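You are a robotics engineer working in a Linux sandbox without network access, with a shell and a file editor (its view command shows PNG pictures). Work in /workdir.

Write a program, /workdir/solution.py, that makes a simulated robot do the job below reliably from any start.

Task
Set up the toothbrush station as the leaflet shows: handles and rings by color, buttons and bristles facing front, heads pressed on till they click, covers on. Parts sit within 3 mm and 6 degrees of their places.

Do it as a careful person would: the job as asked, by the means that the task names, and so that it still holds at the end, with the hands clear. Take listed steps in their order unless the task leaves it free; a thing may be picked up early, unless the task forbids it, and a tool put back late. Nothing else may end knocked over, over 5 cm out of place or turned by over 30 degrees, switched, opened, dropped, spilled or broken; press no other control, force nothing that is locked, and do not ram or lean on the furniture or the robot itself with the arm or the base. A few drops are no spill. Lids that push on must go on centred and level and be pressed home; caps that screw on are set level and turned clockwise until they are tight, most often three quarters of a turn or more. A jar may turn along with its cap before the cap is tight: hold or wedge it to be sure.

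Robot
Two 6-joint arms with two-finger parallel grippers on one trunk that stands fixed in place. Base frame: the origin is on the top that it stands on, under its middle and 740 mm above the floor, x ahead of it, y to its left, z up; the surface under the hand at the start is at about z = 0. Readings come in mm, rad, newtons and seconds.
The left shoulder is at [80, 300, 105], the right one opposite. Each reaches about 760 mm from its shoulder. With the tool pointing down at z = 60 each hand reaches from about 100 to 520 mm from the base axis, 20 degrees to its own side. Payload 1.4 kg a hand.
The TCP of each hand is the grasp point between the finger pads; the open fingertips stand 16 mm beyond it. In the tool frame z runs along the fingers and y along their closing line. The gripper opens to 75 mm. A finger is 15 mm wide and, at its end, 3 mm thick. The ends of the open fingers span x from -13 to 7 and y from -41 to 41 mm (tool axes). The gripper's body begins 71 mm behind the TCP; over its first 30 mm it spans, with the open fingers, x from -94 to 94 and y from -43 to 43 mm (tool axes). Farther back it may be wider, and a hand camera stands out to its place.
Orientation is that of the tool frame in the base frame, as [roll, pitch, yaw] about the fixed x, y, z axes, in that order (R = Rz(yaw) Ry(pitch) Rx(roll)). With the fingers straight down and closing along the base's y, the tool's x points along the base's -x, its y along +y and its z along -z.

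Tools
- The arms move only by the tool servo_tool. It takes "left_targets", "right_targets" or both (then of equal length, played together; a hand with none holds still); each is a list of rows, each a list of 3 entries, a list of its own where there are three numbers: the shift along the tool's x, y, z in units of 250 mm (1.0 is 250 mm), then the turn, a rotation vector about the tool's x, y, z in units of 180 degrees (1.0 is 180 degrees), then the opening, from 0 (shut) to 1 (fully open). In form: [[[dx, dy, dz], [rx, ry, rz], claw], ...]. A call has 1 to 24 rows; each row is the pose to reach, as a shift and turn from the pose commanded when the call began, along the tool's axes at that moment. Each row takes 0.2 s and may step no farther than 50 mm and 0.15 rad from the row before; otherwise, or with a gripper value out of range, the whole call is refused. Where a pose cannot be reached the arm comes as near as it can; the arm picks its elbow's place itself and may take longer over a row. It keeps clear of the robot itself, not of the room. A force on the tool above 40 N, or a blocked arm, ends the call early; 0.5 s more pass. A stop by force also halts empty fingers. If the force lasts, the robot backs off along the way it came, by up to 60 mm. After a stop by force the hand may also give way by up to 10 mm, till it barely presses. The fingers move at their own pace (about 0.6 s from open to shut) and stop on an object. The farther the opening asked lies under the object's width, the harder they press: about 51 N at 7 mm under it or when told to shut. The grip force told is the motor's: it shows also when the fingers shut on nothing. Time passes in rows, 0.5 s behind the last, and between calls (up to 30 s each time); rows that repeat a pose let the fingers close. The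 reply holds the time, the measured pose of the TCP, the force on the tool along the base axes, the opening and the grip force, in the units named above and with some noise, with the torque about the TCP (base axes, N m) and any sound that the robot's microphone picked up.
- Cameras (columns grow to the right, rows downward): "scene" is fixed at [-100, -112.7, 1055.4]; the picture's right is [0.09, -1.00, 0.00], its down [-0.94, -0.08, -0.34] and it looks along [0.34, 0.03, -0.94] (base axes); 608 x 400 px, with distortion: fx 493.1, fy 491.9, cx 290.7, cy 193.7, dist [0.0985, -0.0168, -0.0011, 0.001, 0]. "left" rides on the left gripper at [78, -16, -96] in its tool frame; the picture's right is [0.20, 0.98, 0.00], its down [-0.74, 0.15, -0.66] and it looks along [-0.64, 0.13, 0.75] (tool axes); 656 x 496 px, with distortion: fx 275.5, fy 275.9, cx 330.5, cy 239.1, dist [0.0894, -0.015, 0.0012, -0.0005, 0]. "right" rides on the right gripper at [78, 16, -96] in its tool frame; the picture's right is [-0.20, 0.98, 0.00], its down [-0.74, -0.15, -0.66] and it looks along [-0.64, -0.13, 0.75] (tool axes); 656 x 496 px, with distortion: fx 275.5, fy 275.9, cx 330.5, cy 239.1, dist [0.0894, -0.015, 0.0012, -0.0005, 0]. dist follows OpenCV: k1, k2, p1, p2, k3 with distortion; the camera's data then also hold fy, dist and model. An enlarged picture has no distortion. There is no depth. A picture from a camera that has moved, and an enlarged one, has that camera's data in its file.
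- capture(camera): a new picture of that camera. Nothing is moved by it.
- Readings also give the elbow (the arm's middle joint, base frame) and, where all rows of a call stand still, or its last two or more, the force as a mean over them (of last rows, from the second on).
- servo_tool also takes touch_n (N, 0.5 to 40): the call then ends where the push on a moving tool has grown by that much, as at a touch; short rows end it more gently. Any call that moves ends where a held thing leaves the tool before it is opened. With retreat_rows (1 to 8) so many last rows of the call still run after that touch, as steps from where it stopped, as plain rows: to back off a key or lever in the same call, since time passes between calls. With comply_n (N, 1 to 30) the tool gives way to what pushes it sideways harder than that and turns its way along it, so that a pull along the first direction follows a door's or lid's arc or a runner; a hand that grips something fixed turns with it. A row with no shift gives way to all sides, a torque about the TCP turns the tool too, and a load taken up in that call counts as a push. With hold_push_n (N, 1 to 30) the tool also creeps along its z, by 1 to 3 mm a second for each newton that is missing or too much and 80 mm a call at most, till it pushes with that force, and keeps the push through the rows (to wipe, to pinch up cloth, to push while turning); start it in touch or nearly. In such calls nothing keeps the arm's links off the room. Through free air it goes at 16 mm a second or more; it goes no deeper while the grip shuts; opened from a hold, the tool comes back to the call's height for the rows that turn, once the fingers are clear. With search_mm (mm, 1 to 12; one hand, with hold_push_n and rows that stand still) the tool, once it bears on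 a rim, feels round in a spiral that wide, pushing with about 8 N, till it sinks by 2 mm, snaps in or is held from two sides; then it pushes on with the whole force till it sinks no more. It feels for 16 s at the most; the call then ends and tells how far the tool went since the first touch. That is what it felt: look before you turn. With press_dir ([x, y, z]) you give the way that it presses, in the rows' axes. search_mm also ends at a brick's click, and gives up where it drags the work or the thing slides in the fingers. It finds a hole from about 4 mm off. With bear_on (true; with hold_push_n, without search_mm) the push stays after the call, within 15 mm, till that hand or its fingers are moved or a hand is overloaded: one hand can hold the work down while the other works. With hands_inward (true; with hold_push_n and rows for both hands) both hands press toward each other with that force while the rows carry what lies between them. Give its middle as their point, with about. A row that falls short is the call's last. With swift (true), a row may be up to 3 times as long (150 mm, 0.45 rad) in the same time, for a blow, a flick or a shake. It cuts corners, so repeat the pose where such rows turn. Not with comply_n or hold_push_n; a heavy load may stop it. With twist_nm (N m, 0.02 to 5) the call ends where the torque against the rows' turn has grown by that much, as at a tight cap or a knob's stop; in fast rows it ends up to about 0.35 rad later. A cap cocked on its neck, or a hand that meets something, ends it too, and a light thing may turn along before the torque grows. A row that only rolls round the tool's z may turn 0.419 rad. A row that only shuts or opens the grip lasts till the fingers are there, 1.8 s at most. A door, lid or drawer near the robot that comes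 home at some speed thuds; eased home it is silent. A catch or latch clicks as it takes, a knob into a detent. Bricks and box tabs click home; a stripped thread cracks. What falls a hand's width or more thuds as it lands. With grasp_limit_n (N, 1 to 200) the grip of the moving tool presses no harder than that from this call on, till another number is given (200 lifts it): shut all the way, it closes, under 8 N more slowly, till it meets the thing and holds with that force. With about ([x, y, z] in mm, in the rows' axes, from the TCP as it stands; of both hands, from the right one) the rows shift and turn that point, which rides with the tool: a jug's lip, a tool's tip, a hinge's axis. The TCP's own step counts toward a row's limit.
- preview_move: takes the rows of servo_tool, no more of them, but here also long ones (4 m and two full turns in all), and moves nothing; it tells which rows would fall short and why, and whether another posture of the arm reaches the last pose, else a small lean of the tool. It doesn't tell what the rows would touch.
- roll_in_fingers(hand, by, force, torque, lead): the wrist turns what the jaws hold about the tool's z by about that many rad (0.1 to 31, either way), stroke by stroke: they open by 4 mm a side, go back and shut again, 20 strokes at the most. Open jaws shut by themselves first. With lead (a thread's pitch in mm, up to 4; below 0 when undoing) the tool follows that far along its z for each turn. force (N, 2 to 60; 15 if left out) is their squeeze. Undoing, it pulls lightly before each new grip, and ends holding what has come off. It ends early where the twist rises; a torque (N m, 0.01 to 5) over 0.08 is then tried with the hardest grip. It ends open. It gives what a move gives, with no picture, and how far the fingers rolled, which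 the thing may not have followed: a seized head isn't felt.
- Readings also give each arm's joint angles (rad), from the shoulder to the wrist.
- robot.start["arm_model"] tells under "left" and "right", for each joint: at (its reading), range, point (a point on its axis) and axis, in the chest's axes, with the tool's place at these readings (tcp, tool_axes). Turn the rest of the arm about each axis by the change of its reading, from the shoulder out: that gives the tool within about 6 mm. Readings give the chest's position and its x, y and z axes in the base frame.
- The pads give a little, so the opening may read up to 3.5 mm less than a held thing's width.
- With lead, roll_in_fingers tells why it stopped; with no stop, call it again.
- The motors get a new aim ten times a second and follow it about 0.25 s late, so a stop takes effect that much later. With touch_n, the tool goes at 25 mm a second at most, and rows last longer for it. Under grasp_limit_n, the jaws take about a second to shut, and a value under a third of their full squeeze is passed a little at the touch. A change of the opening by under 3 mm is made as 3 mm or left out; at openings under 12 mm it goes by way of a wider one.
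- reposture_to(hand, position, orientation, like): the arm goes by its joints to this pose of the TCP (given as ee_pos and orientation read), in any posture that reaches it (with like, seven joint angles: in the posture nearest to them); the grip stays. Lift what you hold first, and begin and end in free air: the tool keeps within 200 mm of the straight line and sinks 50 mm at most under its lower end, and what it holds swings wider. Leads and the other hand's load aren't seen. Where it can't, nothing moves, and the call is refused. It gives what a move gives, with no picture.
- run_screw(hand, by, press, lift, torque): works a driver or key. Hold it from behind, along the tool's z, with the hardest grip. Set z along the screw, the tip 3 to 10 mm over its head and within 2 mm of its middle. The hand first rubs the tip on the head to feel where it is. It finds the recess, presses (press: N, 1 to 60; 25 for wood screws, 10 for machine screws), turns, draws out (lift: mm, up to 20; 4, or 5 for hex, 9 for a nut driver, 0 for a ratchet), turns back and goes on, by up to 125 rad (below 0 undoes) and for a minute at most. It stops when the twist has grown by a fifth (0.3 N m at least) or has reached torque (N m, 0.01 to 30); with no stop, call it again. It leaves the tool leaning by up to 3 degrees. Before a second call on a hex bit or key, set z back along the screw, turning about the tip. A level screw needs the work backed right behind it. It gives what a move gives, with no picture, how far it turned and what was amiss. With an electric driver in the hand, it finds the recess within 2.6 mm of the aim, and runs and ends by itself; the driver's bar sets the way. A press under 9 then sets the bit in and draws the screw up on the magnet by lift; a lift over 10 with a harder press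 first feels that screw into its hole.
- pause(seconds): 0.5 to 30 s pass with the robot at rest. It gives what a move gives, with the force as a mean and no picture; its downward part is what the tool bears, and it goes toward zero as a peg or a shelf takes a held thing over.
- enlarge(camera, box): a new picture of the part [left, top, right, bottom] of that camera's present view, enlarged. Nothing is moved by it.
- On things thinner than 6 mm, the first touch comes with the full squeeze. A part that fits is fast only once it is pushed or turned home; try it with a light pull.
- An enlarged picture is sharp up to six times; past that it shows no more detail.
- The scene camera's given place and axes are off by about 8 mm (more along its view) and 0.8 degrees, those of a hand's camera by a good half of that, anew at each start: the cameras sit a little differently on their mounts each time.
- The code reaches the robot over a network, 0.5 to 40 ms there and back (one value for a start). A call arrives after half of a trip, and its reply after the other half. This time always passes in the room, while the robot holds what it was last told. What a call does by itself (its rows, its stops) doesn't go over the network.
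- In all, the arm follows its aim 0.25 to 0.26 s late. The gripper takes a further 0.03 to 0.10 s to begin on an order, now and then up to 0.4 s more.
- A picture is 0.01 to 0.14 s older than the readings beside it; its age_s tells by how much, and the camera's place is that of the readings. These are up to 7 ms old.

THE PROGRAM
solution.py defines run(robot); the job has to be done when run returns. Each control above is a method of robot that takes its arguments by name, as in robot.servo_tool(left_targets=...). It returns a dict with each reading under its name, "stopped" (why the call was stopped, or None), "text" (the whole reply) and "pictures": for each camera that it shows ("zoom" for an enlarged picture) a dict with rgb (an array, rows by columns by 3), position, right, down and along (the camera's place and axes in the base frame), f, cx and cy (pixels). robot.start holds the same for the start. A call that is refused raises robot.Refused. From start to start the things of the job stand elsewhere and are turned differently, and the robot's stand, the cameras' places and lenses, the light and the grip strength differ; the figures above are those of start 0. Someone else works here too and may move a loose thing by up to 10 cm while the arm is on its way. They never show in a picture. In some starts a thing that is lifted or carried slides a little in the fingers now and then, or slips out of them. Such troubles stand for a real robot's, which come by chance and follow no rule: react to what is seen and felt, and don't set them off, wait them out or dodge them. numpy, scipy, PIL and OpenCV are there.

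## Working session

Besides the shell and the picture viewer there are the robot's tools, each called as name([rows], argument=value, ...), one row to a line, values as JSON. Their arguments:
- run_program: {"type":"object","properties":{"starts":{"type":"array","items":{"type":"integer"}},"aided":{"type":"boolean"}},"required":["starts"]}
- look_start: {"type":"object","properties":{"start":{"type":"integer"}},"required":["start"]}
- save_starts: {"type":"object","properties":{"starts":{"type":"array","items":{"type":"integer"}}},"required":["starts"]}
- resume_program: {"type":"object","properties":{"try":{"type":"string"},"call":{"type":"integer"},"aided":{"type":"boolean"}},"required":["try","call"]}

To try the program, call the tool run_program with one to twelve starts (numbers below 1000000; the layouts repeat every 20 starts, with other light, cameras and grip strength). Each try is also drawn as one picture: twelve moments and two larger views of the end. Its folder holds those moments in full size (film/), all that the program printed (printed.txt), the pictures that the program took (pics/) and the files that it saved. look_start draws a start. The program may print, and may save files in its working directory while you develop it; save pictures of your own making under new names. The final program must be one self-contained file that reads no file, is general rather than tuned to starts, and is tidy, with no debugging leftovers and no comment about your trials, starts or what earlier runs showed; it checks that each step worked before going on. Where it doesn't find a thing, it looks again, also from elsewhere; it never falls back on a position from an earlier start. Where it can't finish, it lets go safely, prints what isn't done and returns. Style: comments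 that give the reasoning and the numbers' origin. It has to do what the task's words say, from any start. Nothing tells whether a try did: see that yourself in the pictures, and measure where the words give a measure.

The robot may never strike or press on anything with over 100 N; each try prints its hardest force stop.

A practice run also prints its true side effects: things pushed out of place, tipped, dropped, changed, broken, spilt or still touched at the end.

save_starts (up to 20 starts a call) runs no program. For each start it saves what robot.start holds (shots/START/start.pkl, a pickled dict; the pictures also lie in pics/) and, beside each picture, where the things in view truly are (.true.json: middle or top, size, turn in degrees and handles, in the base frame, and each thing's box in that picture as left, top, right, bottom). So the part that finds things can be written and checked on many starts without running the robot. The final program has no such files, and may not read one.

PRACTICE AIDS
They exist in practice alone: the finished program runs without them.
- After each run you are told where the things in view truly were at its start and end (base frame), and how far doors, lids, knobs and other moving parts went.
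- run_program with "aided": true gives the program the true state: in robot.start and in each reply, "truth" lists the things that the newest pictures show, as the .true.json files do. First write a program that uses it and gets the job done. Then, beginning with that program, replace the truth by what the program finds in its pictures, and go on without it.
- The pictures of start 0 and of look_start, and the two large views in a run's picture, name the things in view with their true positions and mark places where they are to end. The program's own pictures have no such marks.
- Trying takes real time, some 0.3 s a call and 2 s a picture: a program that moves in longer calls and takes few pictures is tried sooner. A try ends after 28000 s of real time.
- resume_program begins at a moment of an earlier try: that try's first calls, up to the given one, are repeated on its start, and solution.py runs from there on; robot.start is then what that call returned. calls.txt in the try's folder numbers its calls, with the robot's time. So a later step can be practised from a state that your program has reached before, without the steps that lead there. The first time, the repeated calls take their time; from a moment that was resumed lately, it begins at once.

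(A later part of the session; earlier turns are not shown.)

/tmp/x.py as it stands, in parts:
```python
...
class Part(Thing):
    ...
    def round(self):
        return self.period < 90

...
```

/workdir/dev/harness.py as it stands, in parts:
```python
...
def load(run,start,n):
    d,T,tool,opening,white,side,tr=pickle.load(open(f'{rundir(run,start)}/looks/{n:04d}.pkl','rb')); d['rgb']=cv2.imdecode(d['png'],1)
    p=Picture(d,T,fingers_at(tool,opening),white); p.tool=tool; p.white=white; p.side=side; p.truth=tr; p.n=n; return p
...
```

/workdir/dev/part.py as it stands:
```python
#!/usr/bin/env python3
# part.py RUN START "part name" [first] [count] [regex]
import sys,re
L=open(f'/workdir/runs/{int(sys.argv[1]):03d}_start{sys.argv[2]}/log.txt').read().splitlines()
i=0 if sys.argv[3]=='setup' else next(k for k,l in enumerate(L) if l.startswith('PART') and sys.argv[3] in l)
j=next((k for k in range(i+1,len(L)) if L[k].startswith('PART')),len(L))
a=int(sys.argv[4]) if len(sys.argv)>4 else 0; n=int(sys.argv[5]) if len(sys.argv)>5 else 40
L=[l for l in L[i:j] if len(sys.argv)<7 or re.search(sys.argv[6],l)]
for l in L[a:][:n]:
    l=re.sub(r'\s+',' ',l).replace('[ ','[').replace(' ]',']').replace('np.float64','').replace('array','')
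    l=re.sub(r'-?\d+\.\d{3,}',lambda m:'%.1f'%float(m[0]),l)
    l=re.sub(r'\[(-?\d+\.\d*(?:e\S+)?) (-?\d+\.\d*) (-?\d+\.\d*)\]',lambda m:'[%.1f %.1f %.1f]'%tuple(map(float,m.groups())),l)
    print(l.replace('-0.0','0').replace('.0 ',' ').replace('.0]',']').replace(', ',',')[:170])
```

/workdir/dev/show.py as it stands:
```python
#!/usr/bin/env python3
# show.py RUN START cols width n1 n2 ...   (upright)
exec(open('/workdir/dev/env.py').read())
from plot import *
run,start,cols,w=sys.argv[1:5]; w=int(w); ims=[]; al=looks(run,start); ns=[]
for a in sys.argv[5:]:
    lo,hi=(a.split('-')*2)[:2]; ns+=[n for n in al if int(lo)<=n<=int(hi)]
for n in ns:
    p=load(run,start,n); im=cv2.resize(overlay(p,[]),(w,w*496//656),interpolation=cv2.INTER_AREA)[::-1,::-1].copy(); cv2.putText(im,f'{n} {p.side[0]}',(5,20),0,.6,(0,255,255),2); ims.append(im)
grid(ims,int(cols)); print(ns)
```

```bash
cd /workdir; python3 dev/part.py 041 116 "tumbler" 0 200 2>&1 | cut -c1-200
```

```text
PART tumbler
 restage right tumbler 7.8 ((90.0),(34.0)) [303 164.7 4] -30.0
 round 2 of 2 [-3.2 -2.5 1.3] [0.1 -0.5 0] [] 0.3 1072
 examine tumbler [327.4 -502.4 3.4] -125.3 0.3 moved [-0.2 -0.1 0.4] [-0.2 -0.1 2.2] 1.15 False 1073
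 examine tumbler [326.9 -501.7 3.6] -125.6 0.6 moved [-0.5 0.6 0.2] [0.4 0.4 -0.3] 1.03 False 1076
 gripped 46.8 [-0.1 0.2 -0.6] ((-36.2),(34.2)) 65.8
 examine tumbler [324.2 -500.6 42.7] -125.7 2.1 moved [-0.7 -0.3 0.5] [0.2 0.6 -0.1] 1.1 False 1082
 round 0 of 0 [0 0 0] [0 0 0] [] 0 1085
 examine tumbler [301.3 163.4 50.8] -29.9 1.5 moved [-0.2 -0.3 0.9] [1.2 -0.9 0.1] 1.07 False 1086
 plan 3.83 ((90.0),(38.0)) ((-89.1),(38.1))
 round 3 of 3 [-1.7 -0.5 1.7] [-0.1 0.1 0.3] [([2.82,-0.64,0.04])] 1.3 1097
 examine tumbler [306.6 169.1 5.3] -118.2 0.4 moved [0.6 0.3 1.1] [0 0.3 1.5] 1.19 False 1098
 examine tumbler [306.9 168.8 4.4] -118 1.1 moved [0.3 -0.3 -0.8] [0.3 0.7 0.2] 1.12 False 1101
 gripped 47.2 [0.6 0.2 1.5] ((-28.0),(38.0)) 65.8
 examine tumbler [305.7 169 45.5] -118.2 0.9 moved [-1 0.6 1] [0.3 -0.2 -0.1] 1.16 False 1105
 post ((0.39),([129.37,58.5 ,63.23]),((55.9),(32.0)))
 TEXT 1107 clock: 1266.7 left_ee_pos: [300.0,173.5,98.8] left_orientation: [-3.1,0.6,2.6] left_wrist_force: [0.5,-1.1,-3] left_moment: [08,08,06] left_opening: 47.2 left_
 STOP call 1108 right out of reach [127.2 61.7 73.8] [0.4 -0.7 0.1]
 WAY [-0.29,-0.22,1.75,1.34,1.63,0.08] [271.1 -370.6 187.6]
 WAY [1.16,-0.26,1.48,1.12,1.62,0.06] [187 -28.2 300]
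 WAY [1.47,0.04,1.67,0.9,1.86,0.46] [129.4 58.5 163.2]
 WAY [1.47,0.08,2.03,0.5,1.86,0.46] [129.4 58.5 63.2]
 AT [1.47,0.08,1.99,0.54,1.85,0.46]
 post None
 round 4 of 7 [0.2 0.5 0.4] [-0.3 0.3 0.1] [] 0 1112
 examine tumbler [270.9 15.6 47.6] -178.9 0.3 moved [0 0.9 0.2] [0.2 0 -0.1] 1.09 False 1113
 measure [0 -1 31.1] [-0.5 -0.5 -0.1] moved [0 0 0] [-0.8 -0.4 -0.7] [0 0 0] [[0.8],[0.96]] 1114
 measure [-1.6 -2.4 11.9] [-0.5 0.1 -0.2] moved [0.7 -0.1 0.5] [0.9 0.5 -0.3] [0 0 0] [[0.51],[0.94]] 1119
 measure [-1.6 -2.4 12] [-0.5 0.1 -0.2] moved [0.7 -0.1 0.5] [1 0.6 -0.3] [0 0 0] [[0.53],[0.94]] 1119
 measure [1.6 -5.8 13.4] [-2.2 -3.6 -0.1] moved [1.2 0.2 -1.7] [1 0.6 -0.3] [0 0 0] [[0.51],[0.94]] 1119
 measure [-1.6 -2.4 11.9] [-0.5 0.1 -0.2] moved [0.7 -0.1 0.5] [0.9 0.5 -0.3] [0 0 0] [[0.51],[0.94]] 1119
 measure [-1.6 -2.4 12] [-0.5 0.1 -0.2] moved [0.7 -0.1 0.5] [1 0.6 -0.3] [0 0 0] [[0.53],[0.94]] 1119
 measure [0.5 0.3 15.9] [0.4 -0.4 -0.3] moved [-0.8 0.1 -0.4] [-0.5 -0.2 0.4] [0 0 0] [[0.63],[0.97]] 1123
 measure [-0.1 -0.1 15.9] [0.2 -0.3 -0.3] moved [-0.1 0 -0.2] [0.4 0.2 -0.1] [0 0 0] [[0.63],[0.97]] 1127
 thread 11.5 0 0 [2.4 5.2] [1.7 -0.2 -0.8]
 press 5 [1.4 -2.2 0.1] [0.2 0 5.3] 47.2 False
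 measure [1 -2.6 0.9] [0 0 0.5] moved [0.2 0 0.1] [0.1 0.4 0] [0 0 0] [[0.65],[0.98]] 1132
 measure [0.9 0 14.7] [-0.1 -0.5 -0.2] moved [-0.1 0 -0.1] [-0.6 0 -0.1] [0 0 0] [[0.61],[0.96]] 1136
 measure [-0.6 -1.3 14.3] [-0.5 -0.5 0.2] moved [0 0 0] [0.6 0.5 -0.3] [0 0 0] [[0.63],[0.93]] 1140
 measure [0.6 -0.5 15] [-0.3 -0.7 -0.2] moved [0 0 0] [-0.3 -0.2 0.5] [0 0 0] [[0.68],[0.93]] 1144
 thread 11.5 0 0 [1.5 7.9] [1.3 0.5 2.3]
 press 5 [1.2 -1.3 6.8] [1 1.8 5.9] 47.2 False
 measure [1 -1.4 7.7] [0.2 0.1 -0.2] moved [0.1 -0.1 0] [0.3 0.4 -0.2] [0 0 0] [[0.67],[0.98]] 1149
 measure [0.4 0 13.9] [0.9 0.3 0.1] moved [-0.1 0 0] [-0.3 0.3 0.2] [0 0 0] [[0.66],[0.96]] 1153
 thread 11.5 0 0 [1.6 7.8] [-0.9 0.9 0.2]
 press 5 [1.1 -1.8 7.1] [-0.4 0.4 4.5] 47.2 False
 measure [1.1 -1.6 7.7] [0.3 -0.1 -0.1] moved [0.3 0 -0.2] [0.2 -0.1 -0.1] [0 0 0] [[0.69],[0.98]] 1158
 TROUBLE the tumbler doesn't go onto its place 1159
 round 4 of 4 [-0.7 1.6 2.4] [-0.3 0 -0.6] [] 0 1161
 examine tumbler [304.4 165.6 53.5] -120.4 1.4 moved [1.2 -0.5 -0.4] [-0.3 -0.5 0.1] 1.13 False 1162
 plan 3.85 ((90.0),(38.0)) ((-88.8),(38.7))
 round 5 of 5 [-0.6 2.2 1.9] [-0.4 0 -0.4] [([1.42,-0.66,0.12])] 0.8 1171
 examine tumbler [308.8 161.6 5.5] -118.7 0.2 moved [-0.4 0.4 1] [0.1 0.1 2] 1.16 False 1172
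 examine tumbler [308.7 161.5 4.6] -118.6 0.9 moved [0 0 -0.9] [0.2 0.8 0.1] 1.14 False 1175
 gripped 47.2 [-0.3 0.6 0.2] ((-28.7),(38.1)) 65.8
 examine tumbler [304.9 162.4 47.5] -118.9 1.3 moved [-1.2 0.5 1.2] [0.2 0 -0.1] 1.15 False 1179
 post None
 round 5 of 7 [0.3 1.6 -0.2] [-0.6 0.4 0.3] [] 0 1181
 examine tumbler [271.6 17.3 46.5] -178.3 1.3 moved [-0.1 0.7 0.1] [0.1 -0.1 -0.1] 1.01 False 1182
 measure [-1.3 -2.6 30.5] [0.2 -0.2 0] moved [0 0 0] [-0.3 0.1 -0.1] [0 0 0] [[0.79],[0.96]] 1183
 measure [1.7 -2.7 11.6] [-0.5 -0.3 0.1] moved [0.8 0 0.6] [-0.4 0.4 -0.2] [0 0 0] [[0.62],[0.99]] 1188
 measure [0.1 -0.3 14.5] [-0.2 -0.5 -0.1] moved [-0.8 0.1 -0.4] [0.2 0 0.4] [0 0 0] [[0.7],[0.96]] 1192
 thread 11.5 0 0 [1.9 5.3] [0.5 0.2 -0.6]
 press 5 [1.8 -1.7 0] [0.4 -1.8 4.9] 47.2 False
 measure [1.5 -1.9 0.9] [-0.2 0.3 -0.1] moved [0.2 0 -0.2] [0.2 0.3 -0.3] [0 0 0] [[0.71],[0.98]] 1197
 measure [0.6 -0.7 14.1] [-0.4 -0.6 0.3] moved [-0.1 0 -0.1] [0 -0.1 0.1] [0 0 0] [[0.71],[0.96]] 1202
 thread 11.5 0 0 [1.6 7.9] [1.2 0.2 1.6]
 press 5 [1.1 -1.9 6.5] [1.8 2 6.5] 46.8 False
 measure [1 -1.6 7.7] [0 0 0.5] moved [0.2 -0.1 -0.1] [-0.2 -0.1 0] [0 0 0] [[0.74],[0.95]] 1207
 measure [0.3 -0.2 13.4] [0.7 0.2 0.4] moved [-0.1 0 -0.1] [-0.1 0.2 -0.2] [0 0 0] [[0.7],[0.95]] 1211
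 thread 11.5 0 0 [1.9 10.8] [-0.9 1.6 -0.8]
 measure [-1.2 1.9 11.6] [0.9 0.1 0.3] moved [-0.2 0 0] [0 -0.1 0.6] [0 0 0] [[0.61],[0.94]] 1213
 measure [0.7 -0.5 14] [0.7 0.2 0.2] moved [0.1 0 0] [-0.2 0.1 -0.4] [0 0 0] [[0.66],[0.95]] 1217
 thread 11.5 0 0 [1.6 7.4] [-0.8 0.7 -0.8]
 press 5 [1.2 -1.1 6.7] [1.5 1 5.7] 46.8 False
 measure [0.7 -1.2 7.7] [0 -0.1 0.2] moved [0.3 0 -0.1] [0.3 0 0] [0 0 0] [[0.75],[0.98]] 1222
 TROUBLE the tumbler doesn't go onto its place 1223
 round 4 of 4 [-0.5 2 1.9] [-0.4 -0.1 -0.7] [] 0 1225
 examine tumbler [303.4 166.2 52.5] -120.9 0.5 moved [0.4 -0.1 0.1] [0.3 0.1 0] 1.18 False 1226
 plan 3.85 ((90.0),(38.0)) ((-88.2),(39.0))
 round 5 of 5 [-0.4 2.8 1.8] [-0.3 -0.1 -0.5] [([1.52,-0.5 ,0.11])] 0.8 1235
 examine tumbler [307.7 161.8 4.8] -120.4 0.2 moved [-1.2 0.9 0.4] [0.1 0.2 -0.2] 1.15 False 1236
 examine tumbler [308.6 161.7 4.8] -120.3 0.8 moved [0.9 -0.1 0] [0.1 0.6 0.2] 1.11 False 1239
 gripped 46.8 [-0.8 -1.2 2.2] ((-30.0),(37.9)) 65.8
 examine tumbler [308.7 164.2 46.1] -120.2 0.2 moved [-0.5 -0.1 0.4] [-0.3 -0.7 -0.1] 1.02 False 1243
 post ((0.08),([148.58,61.04,190.62]),((57.1),(32.0)))
 round 2 of 2 [0.7 0.5 -3.2] [-0.6 -0.1 1.1] [] 2.2 1246
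 watch [0.2 0.1 -0.7] 0.87 1247
 round 4 of 6 [0.2 2.1 0] [-0.6 0.3 0.5] [] 0 1250
 examine tumbler [270.6 20.5 47.9] -177.7 0.8 moved [0 1.7 0.6] [1.1 -0.4 -0.1] 1.06 False 1251
 measure [-0.5 -5.4 31.9] [-0.9 0.3 0.2] moved [-0.1 -0.1 0] [-0.2 -0.2 -0.2] [0 0 0] [[0.8],[0.97]] 1252
 measure [-0.1 -0.3 15.2] [0 -0.3 0.5] moved [-0.1 0 0] [-0.2 0.4 -0.1] [0 0 0] [[0.68],[0.93]] 1257
 thread 11.5 0 0 [3.2 10.9] [1.3 -0.3 1.9]
 measure [-1 3.3 11.5] [1.2 0 0.3] moved [-0.3 0 -0.1] [-0.2 0.1 0.3] [0 0 0] [[0.62],[0.96]] 1259
 measure [-1.9 1.5 15.8] [0.8 0.3 -0.2] moved [0.1 0 0.1] [0.2 0.1 -0.3] [0 0 0] [[0.7],[0.94]] 1263
 measure [0.2 -1 14.9] [0.3 0 -0.2] moved [-0.1 0 0] [0.4 0 -0.1] [0 0 0] [[0.7],[0.96]] 1267
 thread 11.5 0 0 [1.8 7.5] [0.4 -0.3 0.6]
 press 5 [1 -2.3 6.4] [-2.3 2.6 5.3] 46.8 False
 measure [0.9 -2.1 7.5] [0.5 0.4 0.3] moved [0.4 0 -0.1] [-0.2 -0.2 0.2] [0 0 0] [[0.75],[0.98]] 1272
 measure [0.3 -0.4 14.3] [1.3 0.6 0.6] moved [-0.2 0 0] [-0.2 0.1 0] [0 0 0] [[0.67],[0.96]] 1276
 thread 11.5 0 0 [4.2 11.5] [0.5 1.1 0.9]
 measure [-3 3.3 11.8] [1.4 0.8 0.3] moved [0 0 0] [0.1 0 0.4] [0 0 0] [[0.67],[0.95]] 1278
 measure [-0.2 -0.7 14.1] [1 0.8 -0.1] moved [-0.1 0 -0.1] [0.1 0.3 -0.5] [0 0 0] [[0.63],[0.94]] 1282
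 measure [0.2 -0.8 14.3] [1 0.7 0.2] moved [0 0 0] [0 0.1 0] [0 0 0] [[0.62],[0.94]] 1286
 thread 11.5 0 0 [1.4 10.8] [-2.5 2 0.1]
 measure [-1.1 1 11.2] [1 0.6 0.3] moved [0 0 0.1] [0.1 -0.3 0.4] [0 0 0] [[0.57],[0.96]] 1288
 measure [1.1 -1.6 13.9] [0.7 0.3 0.3] moved [-0.1 0 -0.1] [0.1 0.1 -0.3] [0 0 0] [[0.61],[0.97]] 1292
 measure [0.9 -1.5 14.5] [0.8 0.4 0.2] moved [0 0 -0.1] [0 0.1 0] [0 0 0] [[0.63],[0.96]] 1296
 thread 11.5 0.7 0 [1.7 7.5] [0.1 0.1 -1.4]
 press 5 [0.4 -1.7 6.7] [0.4 0.7 5.1] 46.4 False
 measure [0.3 -1.5 7.6] [0.2 0 0.1] moved [0.4 0 -0.3] [0 -0.2 0.2] [0 0 0] [[0.75],[0.99]] 1301
 measure [0.1 0.1 15.4] [1.1 0.1 0.8] moved [-0.2 0 -0.2] [0 0.2 0.1] [0 0 0] [[0.68],[0.94]] 1305
 thread 11.5 0 0 [2.4 11.3] [-1.4 0.5 0.1]
 measure [-1.1 2.1 11.6] [1.1 0.1 0.6] moved [-0.2 0 -0.1] [-0.3 -0.2 0.1] [0 0 0] [[0.58],[0.96]] 1307
 measure [0.1 -0.2 13] [0.9 0.3 0.1] moved [0.1 0 0] [0.3 0.1 -0.4] [0 0 0] [[0.71],[0.97]] 1311
 thread 11.5 0 0 [2. 10.9] [-0.3 0.3 0.8]
 measure [-1.1 1.8 11.5] [1.1 0.3 -0.1] moved [-0.1 0 0] [-0.2 -0.1 0.4] [0 0 0] [[0.59],[0.95]] 1313
 measure [1.6 -2.6 12] [0.5 0.5 -0.4] moved [0.9 -0.1 0.5] [0 0 -0.5] [0 0 0] [[0.64],[0.98]] 1317
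 measure [0.9 -0.6 14.8] [0.9 0.2 0.1] moved [-0.8 0.1 -0.4] [-0.1 0 0.1] [0 0 0] [[0.68],[0.99]] 1321
 thread 11.5 0.7 0 [1.8 11.1] [-0.6 0.4 0.5]
 measure [-1.1 1.8 11.4] [1 0.3 -0.3] moved [-0.1 0 0] [0 -0.1 0.2] [0 0 0] [[0.61],[0.96]] 1323
 measure [-1.4 -1.2 14.1] [0.7 0.6 -0.1] moved [0 0 0] [0.5 0.6 -0.4] [0 0 0] [[0.63],[0.99]] 1327
 measure [-1.3 -0.9 14.4] [0.7 0.7 0] moved [0 0 0] [-0.1 0.1 -0.1] [0 0 0] [[0.65],[0.97]] 1331
 measure [1.1 0.7 15.3] [1.1 0.2 -0.4] moved [0 0 -0.1] [-0.3 -0.3 0.5] [0 0 0] [[0.67],[0.96]] 1335
 measure [-0.5 -0.5 14.8] [0.8 0.3 0.2] moved [0 0 0] [0.7 0.2 -0.4] [0 0 0] [[0.67],[0.97]] 1339
 measure [0.7 0.2 15.3] [1 0.2 -0.1] moved [0 0 0] [-1 -0.3 0.2] [0 0 0] [[0.63],[0.93]] 1343
 thread 11.5 -0.6 0 [2.6 11.1] [-0.4 1.3 1.1]
 measure [-1 2.7 11.6] [1.2 0.2 -0.6] moved [-0.2 0 -0.1] [0.3 0 0.2] [0 0 0] [[0.61],[0.95]] 1345
 measure [1.6 -1.7 14.8] [0.8 0.2 -0.3] moved [0.1 0 0] [-0.1 -0.1 -0.2] [0 0 0] [[0.62],[0.97]] 1349
 thread 11.5 1.5 0 [2.5 7.4] [-0.6 1.2 -0.3]
 press 5 [1.8 -0.8 6.5] [-2.5 2 5.1] 46.4 False
 measure [1.6 -1.4 7.7] [0 -0.3 0.4] moved [0.3 0 -0.7] [0.3 -0.1 -0.3] [0 0 0] [[0.74],[0.99]] 1354
 TROUBLE the tumbler doesn't go onto its place 1355
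 round 4 of 4 [-0.7 2.2 1.9] [-0.4 0 -0.7] [] 0 1357
 examine tumbler [303.5 166.4 53.5] -120.6 0.8 moved [0.4 0 0.1] [0.3 0.2 0] 1.16 False 1358
 plan 3.86 ((90.0),(38.0)) ((-88.1),(39.1))
 round 5 of 5 [-0.4 2.9 2] [-0.4 -0.1 -0.4] [([1.66,-0.61,0.12])] 0.9 1367
 examine tumbler [308.9 161.5 5.5] -119.4 0.2 moved [-0.3 0.5 1] [0.1 0.1 0.2] 1.18 False 1368
 examine tumbler [309.1 161.8 4.8] -119.2 0.9 moved [0.2 0.3 -0.7] [0.1 0.7 0.2] 1.11 False 1371
 gripped 46.4 [-0.5 -0.7 0.3] ((-29.2),(37.6)) 65.8
 STOP call 1376 left stopped in row 6 (left hand): the held thing left the tool; the commanded pose is now the measured one [306.9 163.9 107.1] [1 0.6 -2.2]
 examine tumbler [310.9 159.3 37.2] -119.5 1.4 moved [0.1 -2 -11.3] [-1.2 -0.3 -0.2] 0.66 True 1377
 TROUBLE the tumbler slipped out of the fingers 1378
FAILED tumbler the tumbler slipped out of the fingers
 TRUTH [('station',213,-15,18,-178,0),('tumbler',309,157,40,-2,0)]
CHECKPOINT p17f call 1378 clock 1584.4 {'servo_tool': (823,2770),'capture': (95,144),'enlarge': (459,580),'reposture_to': (1,1)} cpu 227
```

```bash
cd /workdir; cat dev/fin.py; python3 dev/show.py 041 116 3 520 1114 1132 1149 1207 1222 1354
```

```text
# fin.py RUN: last known truth of everything against the station (aided runs)
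import sys,glob,pickle,numpy as np
wrap=lambda a,p:(a+p/2)%p-p/2
X={'blue':-96,'pink':-32,'green':32,'orange':96}
for d in sorted(glob.glob(f'/workdir/runs/{int(sys.argv[1]):03d}_*'),key=lambda d:int(d.split('start')[1])):
    last={}
    for f in sorted(glob.glob(d+'/looks/*.pkl'))[-60:]:
        for t in pickle.load(open(f,'rb'))[-1] or []:
            last[t['name'],round(t['centre'][0]/30),round(t['centre'][1]/30),round(t['centre'][2]/10)]=t
            if 'station' in t['name']: S=t
    a=np.radians(S['yaw']); R=np.array([[np.cos(a),-np.sin(a)],[np.sin(a),np.cos(a)]]); out={}
    for t in last.values():
        p=(np.array(t['centre'][:2])-S['centre'][:2])@R; n=t['name']; z=t['centre'][2]; dy=t['yaw']-S['yaw']
        k=int(np.clip(round((p[0]+96)/64),0,3)); x=-96+64*k
        for key,goal,Z,per in (('handle',(x,38),82,360),('ring',(x,38),129,0),('cover',(x,34.5),188,180),('head',(x,35),167,360),('insert',(0,-29.6),20,360),('tumbler',(-55.9,-29.6),52,0),('paste',(5.3,-29.6),59,180),('floss',(59.6,-29.6),33,0)):
            if key in n and abs(z-Z)<6 and np.linalg.norm(p-goal)<12: out[key,k]=(np.linalg.norm(p-goal),wrap(dy,per) if per else 0,t['tilt'],z-Z)
    print(d.split('_')[-1],' '.join(key+':'+','.join('%.0f/%+d/%d'%v[:3]+('%+d'%v[3] if v[3] else '') for kk,v in sorted(out.items()) if kk[0]==key) for key in ('handle','cover','insert','tumbler','paste','floss')))
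[1114, 1132, 1149, 1207, 1222, 1354]
```

View /workdir/v/a.png

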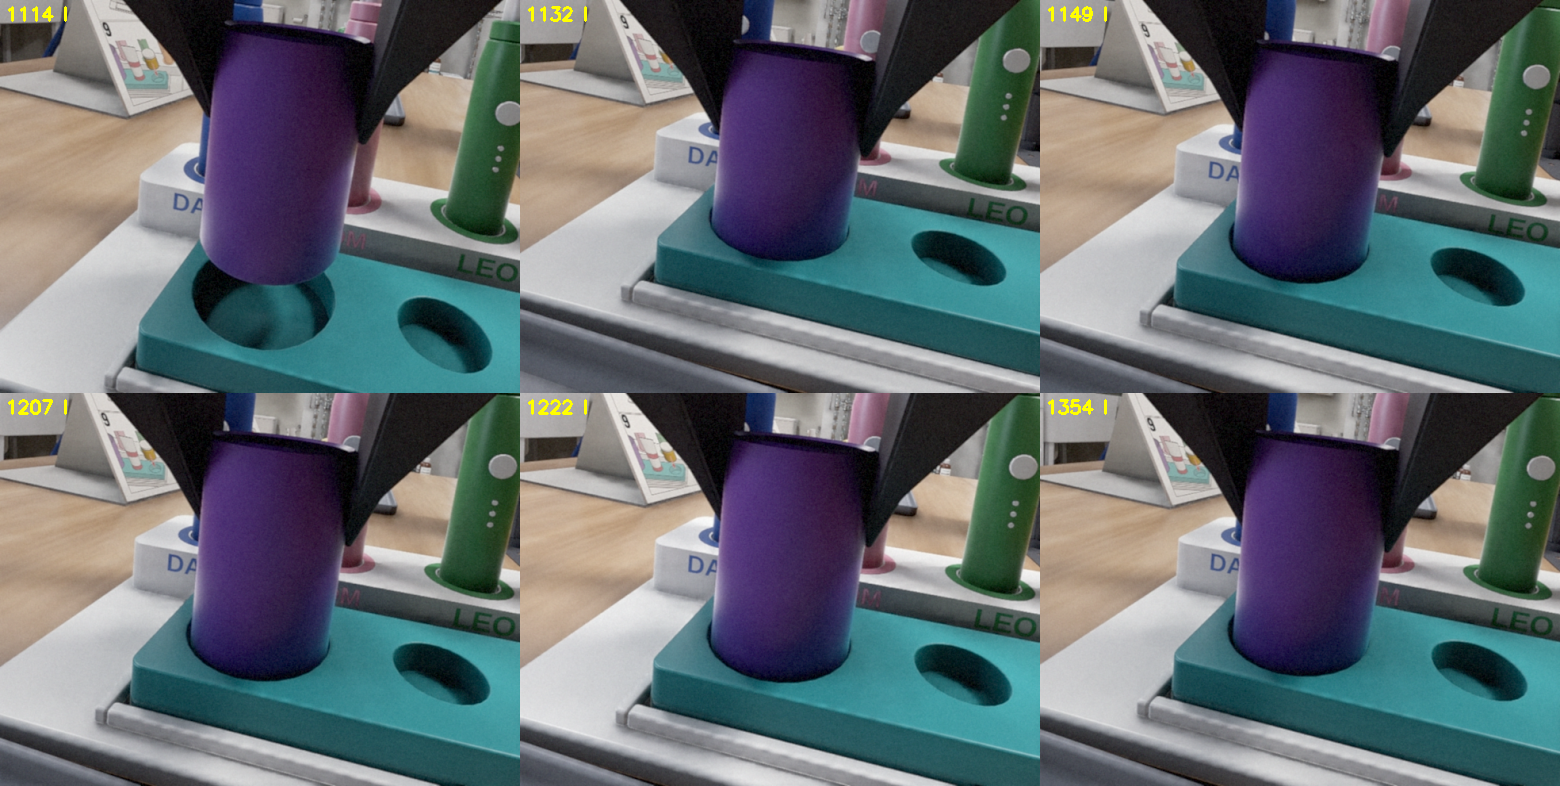

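```bash
cd /workdir; cat > dev/vec.py <<'EOF'
# vec.py RUN..: final true offsets: insert vs station, sundries vs insert (station frame; -y = front)
import sys,glob,pickle,numpy as np
rows={k:[] for k in ('insert','tumbler','paste','floss')}
for run in sys.argv[1:]:
  for d in sorted(glob.glob(f'/workdir/runs/{int(run):03d}_*'),key=lambda d:int(d.split('start')[1])):
    last={}
    for f in sorted(glob.glob(d+'/looks/*.pkl'))[-40:]:
        for t in pickle.load(open(f,'rb'))[-1] or []:
            for k in ('station','insert','tumbler','paste','floss'):
                if k in t['name']: last[k]=t
    if len(last)<5: continue
    S=last['station']; a=np.radians(S['yaw']); R=np.array([[np.cos(a),-np.sin(a)],[np.sin(a),np.cos(a)]])
    P={k:(np.array(t['centre'][:2])-S['centre'][:2])@R for k,t in last.items()}
    o={'insert':P['insert']-(0,-29.6)}
    for k,x in (('tumbler',-55.9),('paste',5.3),('floss',59.6)): o[k]=P[k]-(x,-29.6)
    if max(np.linalg.norm(v) for v in o.values())>8: continue
    for k in o: rows[k].append(o[k])
    print(d[-12:],*['%s %+.1f %+.1f'%(k[:3],*o[k]) for k in o])
for k,v in rows.items():
    v=np.array(v); r=v-np.array(rows['insert']); print(k,len(v),v.mean(0).round(2),v.std(0).round(2),'rel insert',r.mean(0).round(2),r.std(0).round(2),'max',np.linalg.norm(v,axis=1).max().round(1),np.linalg.norm(r,axis=1).max().round(1))
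EOF
python3 dev/vec.py 37 39 41; python3 - <<'EOF'
import pickle,glob
f=sorted(glob.glob('/workdir/runs/041_start116/looks/*.pkl'))[-3]
for t in pickle.load(open(f,'rb'))[-1]: print(t)
EOF
```

```text
/037_start46 ins +0.0 -0.4 tum -0.1 -0.4 pas +0.7 -0.2 flo -0.5 -1.4
/037_start55 ins +0.5 -0.4 tum +2.4 -0.3 pas +2.2 -1.3 flo +1.9 -0.3
/037_start58 ins -1.0 +0.5 tum +0.9 +0.7 pas +0.7 -0.2 flo -0.5 -0.4
/037_start59 ins -0.5 -0.4 tum +1.3 -1.5 pas +0.2 -1.5 flo -1.1 -0.4
/037_start70 ins -1.0 +1.6 tum -0.2 +1.4 pas -0.2 +2.2 flo -0.4 +1.4
/037_start74 ins -0.5 +1.6 tum +1.4 +1.4 pas +1.2 +0.2 flo -0.0 +0.4
/037_start76 ins -0.5 -0.4 tum +0.4 -0.4 pas +0.2 -1.3 flo -0.1 -1.4
/037_start88 ins -0.5 -0.4 tum -0.6 +0.6 pas +0.2 -0.3 flo -1.1 -1.4
/037_start91 ins +0.9 -0.5 tum +2.7 -0.8 pas +1.6 -1.0 flo +0.4 -0.7
/037_start93 ins +0.4 -0.5 tum +0.2 -1.5 pas +1.1 -0.8 flo -0.1 -0.6
039_start100 ins -0.5 -0.4 tum +0.4 +0.6 pas +1.2 -1.3 flo +0.9 -0.3
039_start101 ins +0.0 +1.6 tum +0.9 +0.5 pas +0.7 +1.4 flo +0.5 +1.5
039_start102 ins -0.5 -0.4 tum +0.4 +0.6 pas -0.8 -1.3 flo -0.1 -0.4
039_start103 ins +0.0 -0.4 tum +0.9 -1.4 pas +1.7 -1.4 flo +1.4 -0.4
039_start104 ins +1.0 -0.4 tum +0.9 +0.6 pas +0.7 -0.4 flo +0.4 -0.4
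039_start106 ins +0.5 -0.4 tum +0.4 -1.4 pas +1.2 -0.3 flo +0.9 -1.3
039_start107 ins -0.5 -0.4 tum +1.4 -0.4 pas +1.2 -1.3 flo -0.1 -0.4
039_start111 ins +0.5 +1.5 tum +2.3 +0.4 pas +2.2 +0.2 flo +0.0 +1.4
041_start108 ins +0.0 -0.4 tum +1.9 -1.3 pas -0.2 -1.2 flo -0.5 -1.4
041_start109 ins +0.0 -0.4 tum +0.9 +0.6 pas +1.7 -0.4 flo +1.4 -1.4
041_start110 ins -1.1 -0.4 tum -0.3 -0.6 pas -0.4 -0.8 flo +0.4 -1.7
041_start112 ins +1.0 -0.5 tum +1.8 -0.5 pas +1.6 -0.7 flo +1.4 -1.5
041_start113 ins +0.5 +1.6 tum +1.4 +2.5 pas +2.2 +1.5 flo +0.9 +1.5
041_start114 ins +0.4 -0.5 tum +0.3 +0.5 pas +1.1 -0.8 flo -0.0 +0.4
041_start115 ins -0.5 -0.4 tum +1.4 -0.5 pas +1.2 -1.5 flo +0.9 -1.5
041_start116 ins +0.0 +1.6 tum +0.9 +2.5 pas +0.8 +2.4 flo +0.4 +0.5
041_start117 ins -0.5 +1.6 tum -0.6 +1.6 pas +0.2 +1.5 flo -1.1 +0.6
041_start118 ins -0.5 +1.5 tum +0.2 +2.6 pas +1.2 +0.9 flo -0.1 +2.7
041_start119 ins -1.6 -0.4 tum -0.8 -1.5 pas +0.1 -0.7 flo -1.1 -1.5
041_start120 ins -0.5 -0.4 tum +0.4 +0.6 pas +1.2 -1.3 flo +0.9 -1.3
insert 30 [-0.14  0.15] [0.63 0.88] rel insert [0. 0.] [0. 0.] max 1.9 0.0
tumbler 30 [0.78 0.19] [0.89 1.19] rel insert [0.92 0.04] [0.72 0.8 ] max 2.9 2.2
paste 30 [ 0.9  -0.33] [0.77 1.11] rel insert [ 1.04 -0.47] [0.65 0.54] max 2.7 2.1
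floss 30 [ 0.2  -0.31] [0.8  1.13] rel insert [ 0.33 -0.46] [0.73 0.63] max 2.7 1.9
{'name': 'toothbrush station', 'centre': [213.0, -15.0, 18.0], 'size': [270.0, 140.0, 36.0], 'yaw': -178.0, 'tilt': 0, 'foot_top_z': [0.0, 36.0]}
{'name': 'drip insert', 'centre': [212.0, 13.0, 20.0], 'size': [175.0, 59.0, 16.0], 'yaw': -178.0, 'tilt': 0, 'foot_top_z': [12.0, 28.0]}
{'name': 'rinsing tumbler', 'centre': [267.0, 14.0, 52.0], 'size': [48.0, 48.0, 72.0], 'yaw': -67.0, 'tilt': 0, 'foot_top_z': [16.0, 88.0]}
{'name': 'travel toothpaste', 'centre': [206.0, 12.0, 59.0], 'size': [39.0, 28.0, 86.0], 'yaw': 179.0, 'tilt': 0, 'foot_top_z': [16.0, 102.0]}
{'name': 'floss pot', 'centre': [152.0, 12.0, 33.0], 'size': [38.0, 38.0, 34.0], 'yaw': -47.0, 'tilt': 0, 'foot_top_z': [16.0, 50.0]}
{'name': 'blue brush handle', 'centre': [311.0, -50.0, 82.0], 'size': [26.0, 26.0, 139.0], 'yaw': -179.0, 'tilt': 0, 'foot_top_z': [12.0, 151.0]}
{'name': 'blue name ring', 'centre': [311.0, -50.0, 129.0], 'size': [22.0, 21.0, 9.0], 'yaw': -145.0, 'tilt': 0, 'foot_top_z': [124.0, 133.0]}
{'name': 'bristle cover', 'centre': [117.0, -52.0, 188.0], 'size': [20.0, 23.0, 30.0], 'yaw': -179.0, 'tilt': 0, 'foot_top_z': [173.0, 203.0]}
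{'name': 'pink brush handle', 'centre': [246.0, -52.0, 82.0], 'size': [26.0, 26.0, 139.0], 'yaw': -177.0, 'tilt': 0, 'foot_top_z': [12.0, 151.0]}
{'name': 'pink name ring', 'centre': [246.0, -52.0, 129.0], 'size': [22.0, 21.0, 9.0], 'yaw': -131.0, 'tilt': 0, 'foot_top_z': [124.0, 133.0]}
{'name': 'bristle cover', 'centre': [183.0, -50.0, 188.0], 'size': [20.0, 23.0, 30.0], 'yaw': -180.0, 'tilt': 0, 'foot_top_z': [173.0, 203.0]}
{'name': 'green brush handle', 'centre': [183.0, -54.0, 82.0], 'size': [26.0, 26.0, 139.0], 'yaw': -179.0, 'tilt': 0, 'foot_top_z': [12.0, 151.0]}
{'name': 'green name ring', 'centre': [183.0, -54.0, 129.0], 'size': [22.0, 21.0, 9.0], 'yaw': 57.0, 'tilt': 0, 'foot_top_z': [124.0, 133.0]}
{'name': 'bristle cover', 'centre': [311.0, -47.0, 188.0], 'size': [20.0, 23.0, 30.0], 'yaw': -178.0, 'tilt': 0, 'foot_top_z': [173.0, 203.0]}
{'name': 'orange brush handle', 'centre': [118.0, -56.0, 82.0], 'size': [26.0, 26.0, 139.0], 'yaw': -180.0, 'tilt': 0, 'foot_top_z': [12.0, 151.0]}
{'name': 'orange name ring', 'centre': [118.0, -57.0, 129.0], 'size': [22.0, 21.0, 9.0], 'yaw': 165.0, 'tilt': 0, 'foot_top_z': [124.0, 133.0]}
```

```bash
cd /workdir; cat src/d_arm.py
```

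```text
# ----------------------------------------------------------------------------------------------
# Moving an arm and looking with its camera
# ----------------------------------------------------------------------------------------------
def camera_pose(shot):
    axes = np.array([shot["right"], shot["down"], shot["along"]]).T
    return pose(shot["position"], Rotation.from_matrix(axes).as_matrix())


class Arm:
    """One arm, driven by poses of where its tool truly is.

    Four things part a command from the true pose. Friction: a joint stops once its command leads
    it by less than a dead band, so each joint is commanded that much ahead. Play: a link that
    gravity doesn't load trails its motor. Encoder offsets: they are measured with the hand's
    camera and added to the readings. What is left, up to 12 mm, changes with the posture: a
    correction for it is found from the things in view, and holds till the arm travels on.
    """
    # Dead bands (rad) backward and forward: command minus reading at the end of slow ramps.
    DEAD_BAND = np.array([[-11, -27, -19, -24, -20, -17], [11, 20, 17, 19, 21, 15]]) / 1000
    # A joint breaks loose in steps of 2 to 8 mrad, so it is left alone within half of one.
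    LEAST_STEP = np.array([1.3, 1.8, 2.0, 3.0, 3.5, 5.0]) / 1000
    # The scatter (rad) of the places at which the joints stick again.
    SCATTER = np.array([2.5, 2, 2, 2.5, 2.5, 4]) / 1000
    # Half the play (rad), seen by the camera when a motor turns back.
    PLAY = np.array([3.3, 0, 0, 0, 1.5, 0]) / 1000
    # N m per rad: torque over lead, measured by pressing the fingers on the station.
    STIFFNESS = np.array([80.0, 80, 80, 10, 10, 10])
    correction = np.eye(4)
    posted = False  # whether its camera watches the other hand's work
    lead = np.zeros(6)  # the part of the joints' commands that exerts a force
    snapped = False  # whether a snap has been heard
    load = hold = None  # the part in the fingers, and its pose in the tool's frame

    def __init__(self, robot, side):
        self.robot, self.side = robot, side
        self.chain = Chain(robot.start["arm_model"][side], np.array(robot.start["chest position"]))
        self.band = self.DEAD_BAND.copy()
        self.offsets = np.zeros(6)
        self.shunned = []  # poses at which a grasp has failed
        self.claw = 1.0
        self.white = np.ones(3)
        self.q = self.chain.home
        self.read(robot.start)
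        self.command = self.reading
        self.lens = Picture(robot.start["pictures"][side], None)
        self.given_mount = inverse(self.chain.forward(self.motors)) @ camera_pose(robot.start["pictures"][side])
        self.mount = self.finger_mount = self.given_mount

    def read(self, reply):
        self.reply = reply
        self.reading = pose(reply[self.side + "_ee_pos"],
                            Rotation.from_euler("xyz", reply[self.side + "_orientation"]).as_matrix())
        # The joints read in steps of 1.5 mrad; the tool's position, good to 0.1 mm, refines them.
        q = np.array(reply[self.side + "_joint angles"])[Chain.MOVING]
        T, points, axes = self.chain.links(q)
        J = np.cross(axes, T[:3, 3] - points).T
        self.motors = q + J.T @ np.linalg.solve(J @ J.T + 200 ** 2 * np.eye(3), self.reading[:3, 3] - T[:3, 3])
        self.q = np.clip(self.q, self.motors - self.PLAY, self.motors + self.PLAY)
        self.opening = reply[self.side + "_opening"]
        self.force = np.array(reply[self.side + "_wrist_force"])

    def links(self, q):
        """The tool's true pose at these motor angles, and a point and the axis of each joint."""
        tool, points, axes = self.chain.links(q + self.offsets)
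        return self.correction @ tool, carry(self.correction, points), axes

    @property
    def tool(self):
        return self.links(self.q)[0]

    def joints_for(self, T, near=None):
        """The motor angles that truly put the tool at T, and their margin to the joints' ends."""
        q, margin = self.chain.solve(inverse(self.correction) @ T, None if near is None else near + self.offsets)
        q = q - self.offsets
        if margin > -1:
            margin = min((q - self.chain.limits[:, 0]).min(), (self.chain.limits[:, 1] - q).min())
        return q, margin

    def send(self, commands, **options):
        """Plays commanded poses as the rows of one call."""
        back = inverse(self.command)
        rows = [[list((back @ T)[:3, 3] / 250), list(rotvec((back @ T)[:3, :3]) / np.pi), self.claw]
                for T in commands]
        reply = self.robot.servo_tool(**{self.side + "_targets": rows}, **options)
        self.read(reply)
        self.posted = False
        self.snapped |= "heard: snap" in reply["text"]
        # After a stop the robot takes the measured pose as its command.
        self.command = self.reading if reply["stopped"] else commands[-1]
        if "out of reach" in reply["text"]:
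            # A row that falls short leaves the command at some pose on the way: set it anew.
            self.command = self.reading
            with contextlib.suppress(self.robot.Refused):
                self.read(self.robot.reposture_to(hand=self.side, position=reply[self.side + "_ee_pos"],
                                                  orientation=reply[self.side + "_orientation"],
                                                  like=reply[self.side + "_joint angles"]))
            return "out of reach"
        if self.load is not None:
            self.load.pose = self.tool @ self.hold
            if self.opening < self.load.least_width / 2:
                part, self.load = self.load, None
                part.dropped = True
                raise Lost("the %s slipped out of the fingers" % part.name)
        return reply["stopped"]

    def drive(self, aims, hold=1, **options):
        """Commands a list of joint angles as they are. Returns why it stopped, or None."""
        commands, self.lead = [], np.zeros(6)
        for aim in aims:
            goal = self.chain.forward(np.clip(aim, self.chain.limits[:, 0] + 0.004, self.chain.limits[:, 1] - 0.004))
            before = commands[-1] if commands else self.command
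            distance, angle = gap(before, goal)
            parts = int(max(distance / 48, angle / 0.145)) + 1
            commands += [blend(before, goal, (i + 1) / parts) for i in range(parts)]
        commands += commands[-1:] * hold
        for i in range(0, len(commands), 24):
            stopped = self.send(commands[i:i + 24], **options)
            if stopped:
                return stopped
        return None

    @property
    def aim(self):
        return self.chain.solve(self.command, self.q)[0]

    def follow(self, path, force=None, point=FINGERTIP, **options):
        """Runs through a list of joint angles, each joint commanded ahead by its dead band.

        By the end, a point of the tool exerts the force (N, base axes). Without one the arm is in
        free air, and the dead bands, which change with posture and load, are learnt on the way."""
        aim, last, way, run, aims = self.aim - self.lead, self.q, np.zeros(6), np.zeros(6), []
        lead = np.zeros(6) if force is None else self.lead_for(path[-1], force, point)
        for q, pushing in zip(path, np.linspace(self.lead, lead, len(path) + 1)[1:]):
            moving = (np.abs(q - last) > self.LEAST_STEP) | ((q - last) * way > 0)
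            run = np.where(moving, np.where((q - last) * way > 0, run, 0) + q - last, run)
            way = np.sign(run)
            aim = np.where(moving, q + np.where(way > 0, self.band[1], self.band[0]), aim)
            last = np.where(moving, q, last)
            aims.append(aim + pushing)
        stopped = self.drive(aims, **options)
        if not stopped:
            self.lead = lead
            self.q = np.where(np.abs(run) > 0.015, self.motors - way * self.PLAY, self.q)
            if force is None:
                self.learn(way, last)
        return stopped

    def learn(self, way, wanted):
        """Corrects the dead bands of the joints that went one way (+1, -1) toward wanted angles."""
        for side, used in enumerate((way < 0, way > 0)):
            learnt = self.band[side] + 0.55 * np.clip(wanted - self.q, -0.012, 0.012)
            learnt = np.clip(learnt, self.DEAD_BAND[side] - 0.025, self.DEAD_BAND[side] + 0.025)
            self.band[side] = np.where(used, learnt, self.band[side])

    def lead_for(self, q, force, point):
        """How far the joints' commands have to lead for a point of the tool to exert a force."""
        tool, points, axes = self.links(q)
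        return np.cross(axes, carry(tool, point) - points) @ force / 1000 / self.STIFFNESS

    def move(self, *goals, step=35.0, opening=None, **options):
        """Straight lines through the goals, step mm a row. Returns why it stopped, or None."""
        if opening is not None:
            self.claw = float(np.clip(opening / 75, 0, 1))
        path, before, q = [], self.tool, self.q
        for goal in goals:
            distance, angle = gap(before, goal)
            rows = int(max(distance / step, angle / min(0.12, step / 150))) + 1
            for i in range(rows):
                q, margin = self.joints_for(blend(before, goal, (i + 1) / rows), q)
                if margin < -0.05:
                    raise Blocked("the %s arm can't reach %s" % (self.side, goal[:3, 3].round()))
                path.append(q)
            before = goal
        return self.follow(path, **options)

    def run_through(self, waypoints, pace=0.11):
        """Straight lines in joint space, pace rad a row and slower at the end."""
        path = []
        for a, b in zip(waypoints, waypoints[1:]):
            path += list(np.linspace(a, b, int(np.abs(b - a).max() / pace) + 2)[1:])
        before = path[-2] if len(path) > 1 else waypoints[0]
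        return self.follow(path[:-1] + [before + share * (path[-1] - before) for share in (0.6, 0.9, 1.0)])

    @property
    def weights(self):
        """In a fine move, 1 mm sideways counts as much as 2.5 mm of height or 2 degrees; a long load's turn, more."""
        return np.array([1, 1, 0.4, 29, 29, 29 if self.load is None else self.load.lever])

    def miss(self, goal, point):
        """The weighted shift of a point (tool frame) and turn that would take the tool to the goal."""
        tool = self.tool
        return np.r_[carry(goal, point) - carry(tool, point), rotvec(goal[:3, :3] @ tool[:3, :3].T)] * self.weights

    def nudge(self, goal, point=(0, 0, 0), learn=True):
        """A fine move of a few mm.

        Each joint that is stirred adds its scatter, so only the set of joints with the least expected
        error moves. The commands end in the middle of the dead bands, where nothing creeps."""
        tool, points, axes = self.links(self.q)
        J = (np.hstack([np.cross(axes, carry(tool, point) - points), axes]) * self.weights).T
        miss = self.miss(goal, point)
        steps = [np.linalg.lstsq(J * used, miss, rcond=1e-6)[0] * used
                 for used in map(np.array, itertools.product((0, 1), repeat=6))]
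        step = min(steps[1:], key=lambda x: ((miss - J @ x) ** 2).sum() + ((J * self.SCATTER * (x != 0)) ** 2).sum())
        start, rest = np.where(step == 0, self.motors, self.q), self.band.mean(0)
        lead = np.select([step < 0, step > 0], self.band, rest)
        shares = np.linspace(0, 1, int(np.linalg.norm(miss[:3] / self.weights[:3]) / 4) + 2)[1:]
        self.drive([start + share * step + lead for share in [*shares, 1, 1]] + [start + step + rest], hold=0)
        if learn:
            self.learn(np.sign(step), start + step)

    def settle(self, goal, point=(0, 0, 0), within=0.65, tries=3):
        """Moves till the readings put a point of the tool within so many mm of its goal."""
        if np.linalg.norm(carry(goal, point) - carry(self.tool, point)) > 8 or gap(goal, self.tool)[1] > 0.05:
            self.move(goal, step=8)
        for _ in range(tries):
            if np.linalg.norm(self.miss(goal, point)) > within:
                self.nudge(goal, point)

    def press(self, goal, force, point):
        """Pushes straight down with a point of the tool, as if that stood at the goal.

        A command that simply lay below the point would bend the soft wrist and make the hand skid."""
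        q = self.joints_for(goal, self.q)[0]
        lead = self.lead_for(q, -force * UP, point)
        rows = int(np.abs(lead - self.lead).max() / 0.04) + 2
        self.drive([q + self.band.mean(0) + pushing for pushing in np.linspace(self.lead, lead, rows + 1)[1:]])
        self.lead = lead

    def relax(self):
        """Stops pushing, without moving."""
        self.drive([self.motors + self.band.mean(0)])

    def grip(self, opening, **options):
        """Moves only the fingers."""
        self.claw = float(np.clip(opening / 75, 0, 1))
        if opening:
            self.load = None
        self.send([self.command], **options)

    def look(self, around=None):
        """A picture from the hand's camera, enlarged to just show the points if there are any."""
        tool = self.tool
        if around is None:
            shot = self.robot.capture(camera=self.side)["pictures"][self.side]
        else:
            size = self.lens.size
            pixels = np.clip(self.lens.pixels(carry(inverse(tool @ self.mount), around)), 0, size)
            low, high = pixels.min(0), pixels.max(0)
            half = size / 2 * np.clip(((high - low) / size).max(), 1 / 6, 1)
            middle = np.clip((low + high) / 2, half, size - half)
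            box = [int(v) for v in np.r_[middle - half, middle + half]]
            shot = self.robot.enlarge(camera=self.side, box=box)["pictures"]["zoom"]
        return Picture(shot, tool @ self.mount, fingers_at(tool, self.opening), self.white)

    def correct(self, picture):
        """Takes over where a fit has put the picture that it has just taken."""
        self.correction = picture.pose @ inverse(self.tool @ self.mount) @ self.correction
        if self.load is not None:
            self.load.pose = self.tool @ self.hold
```

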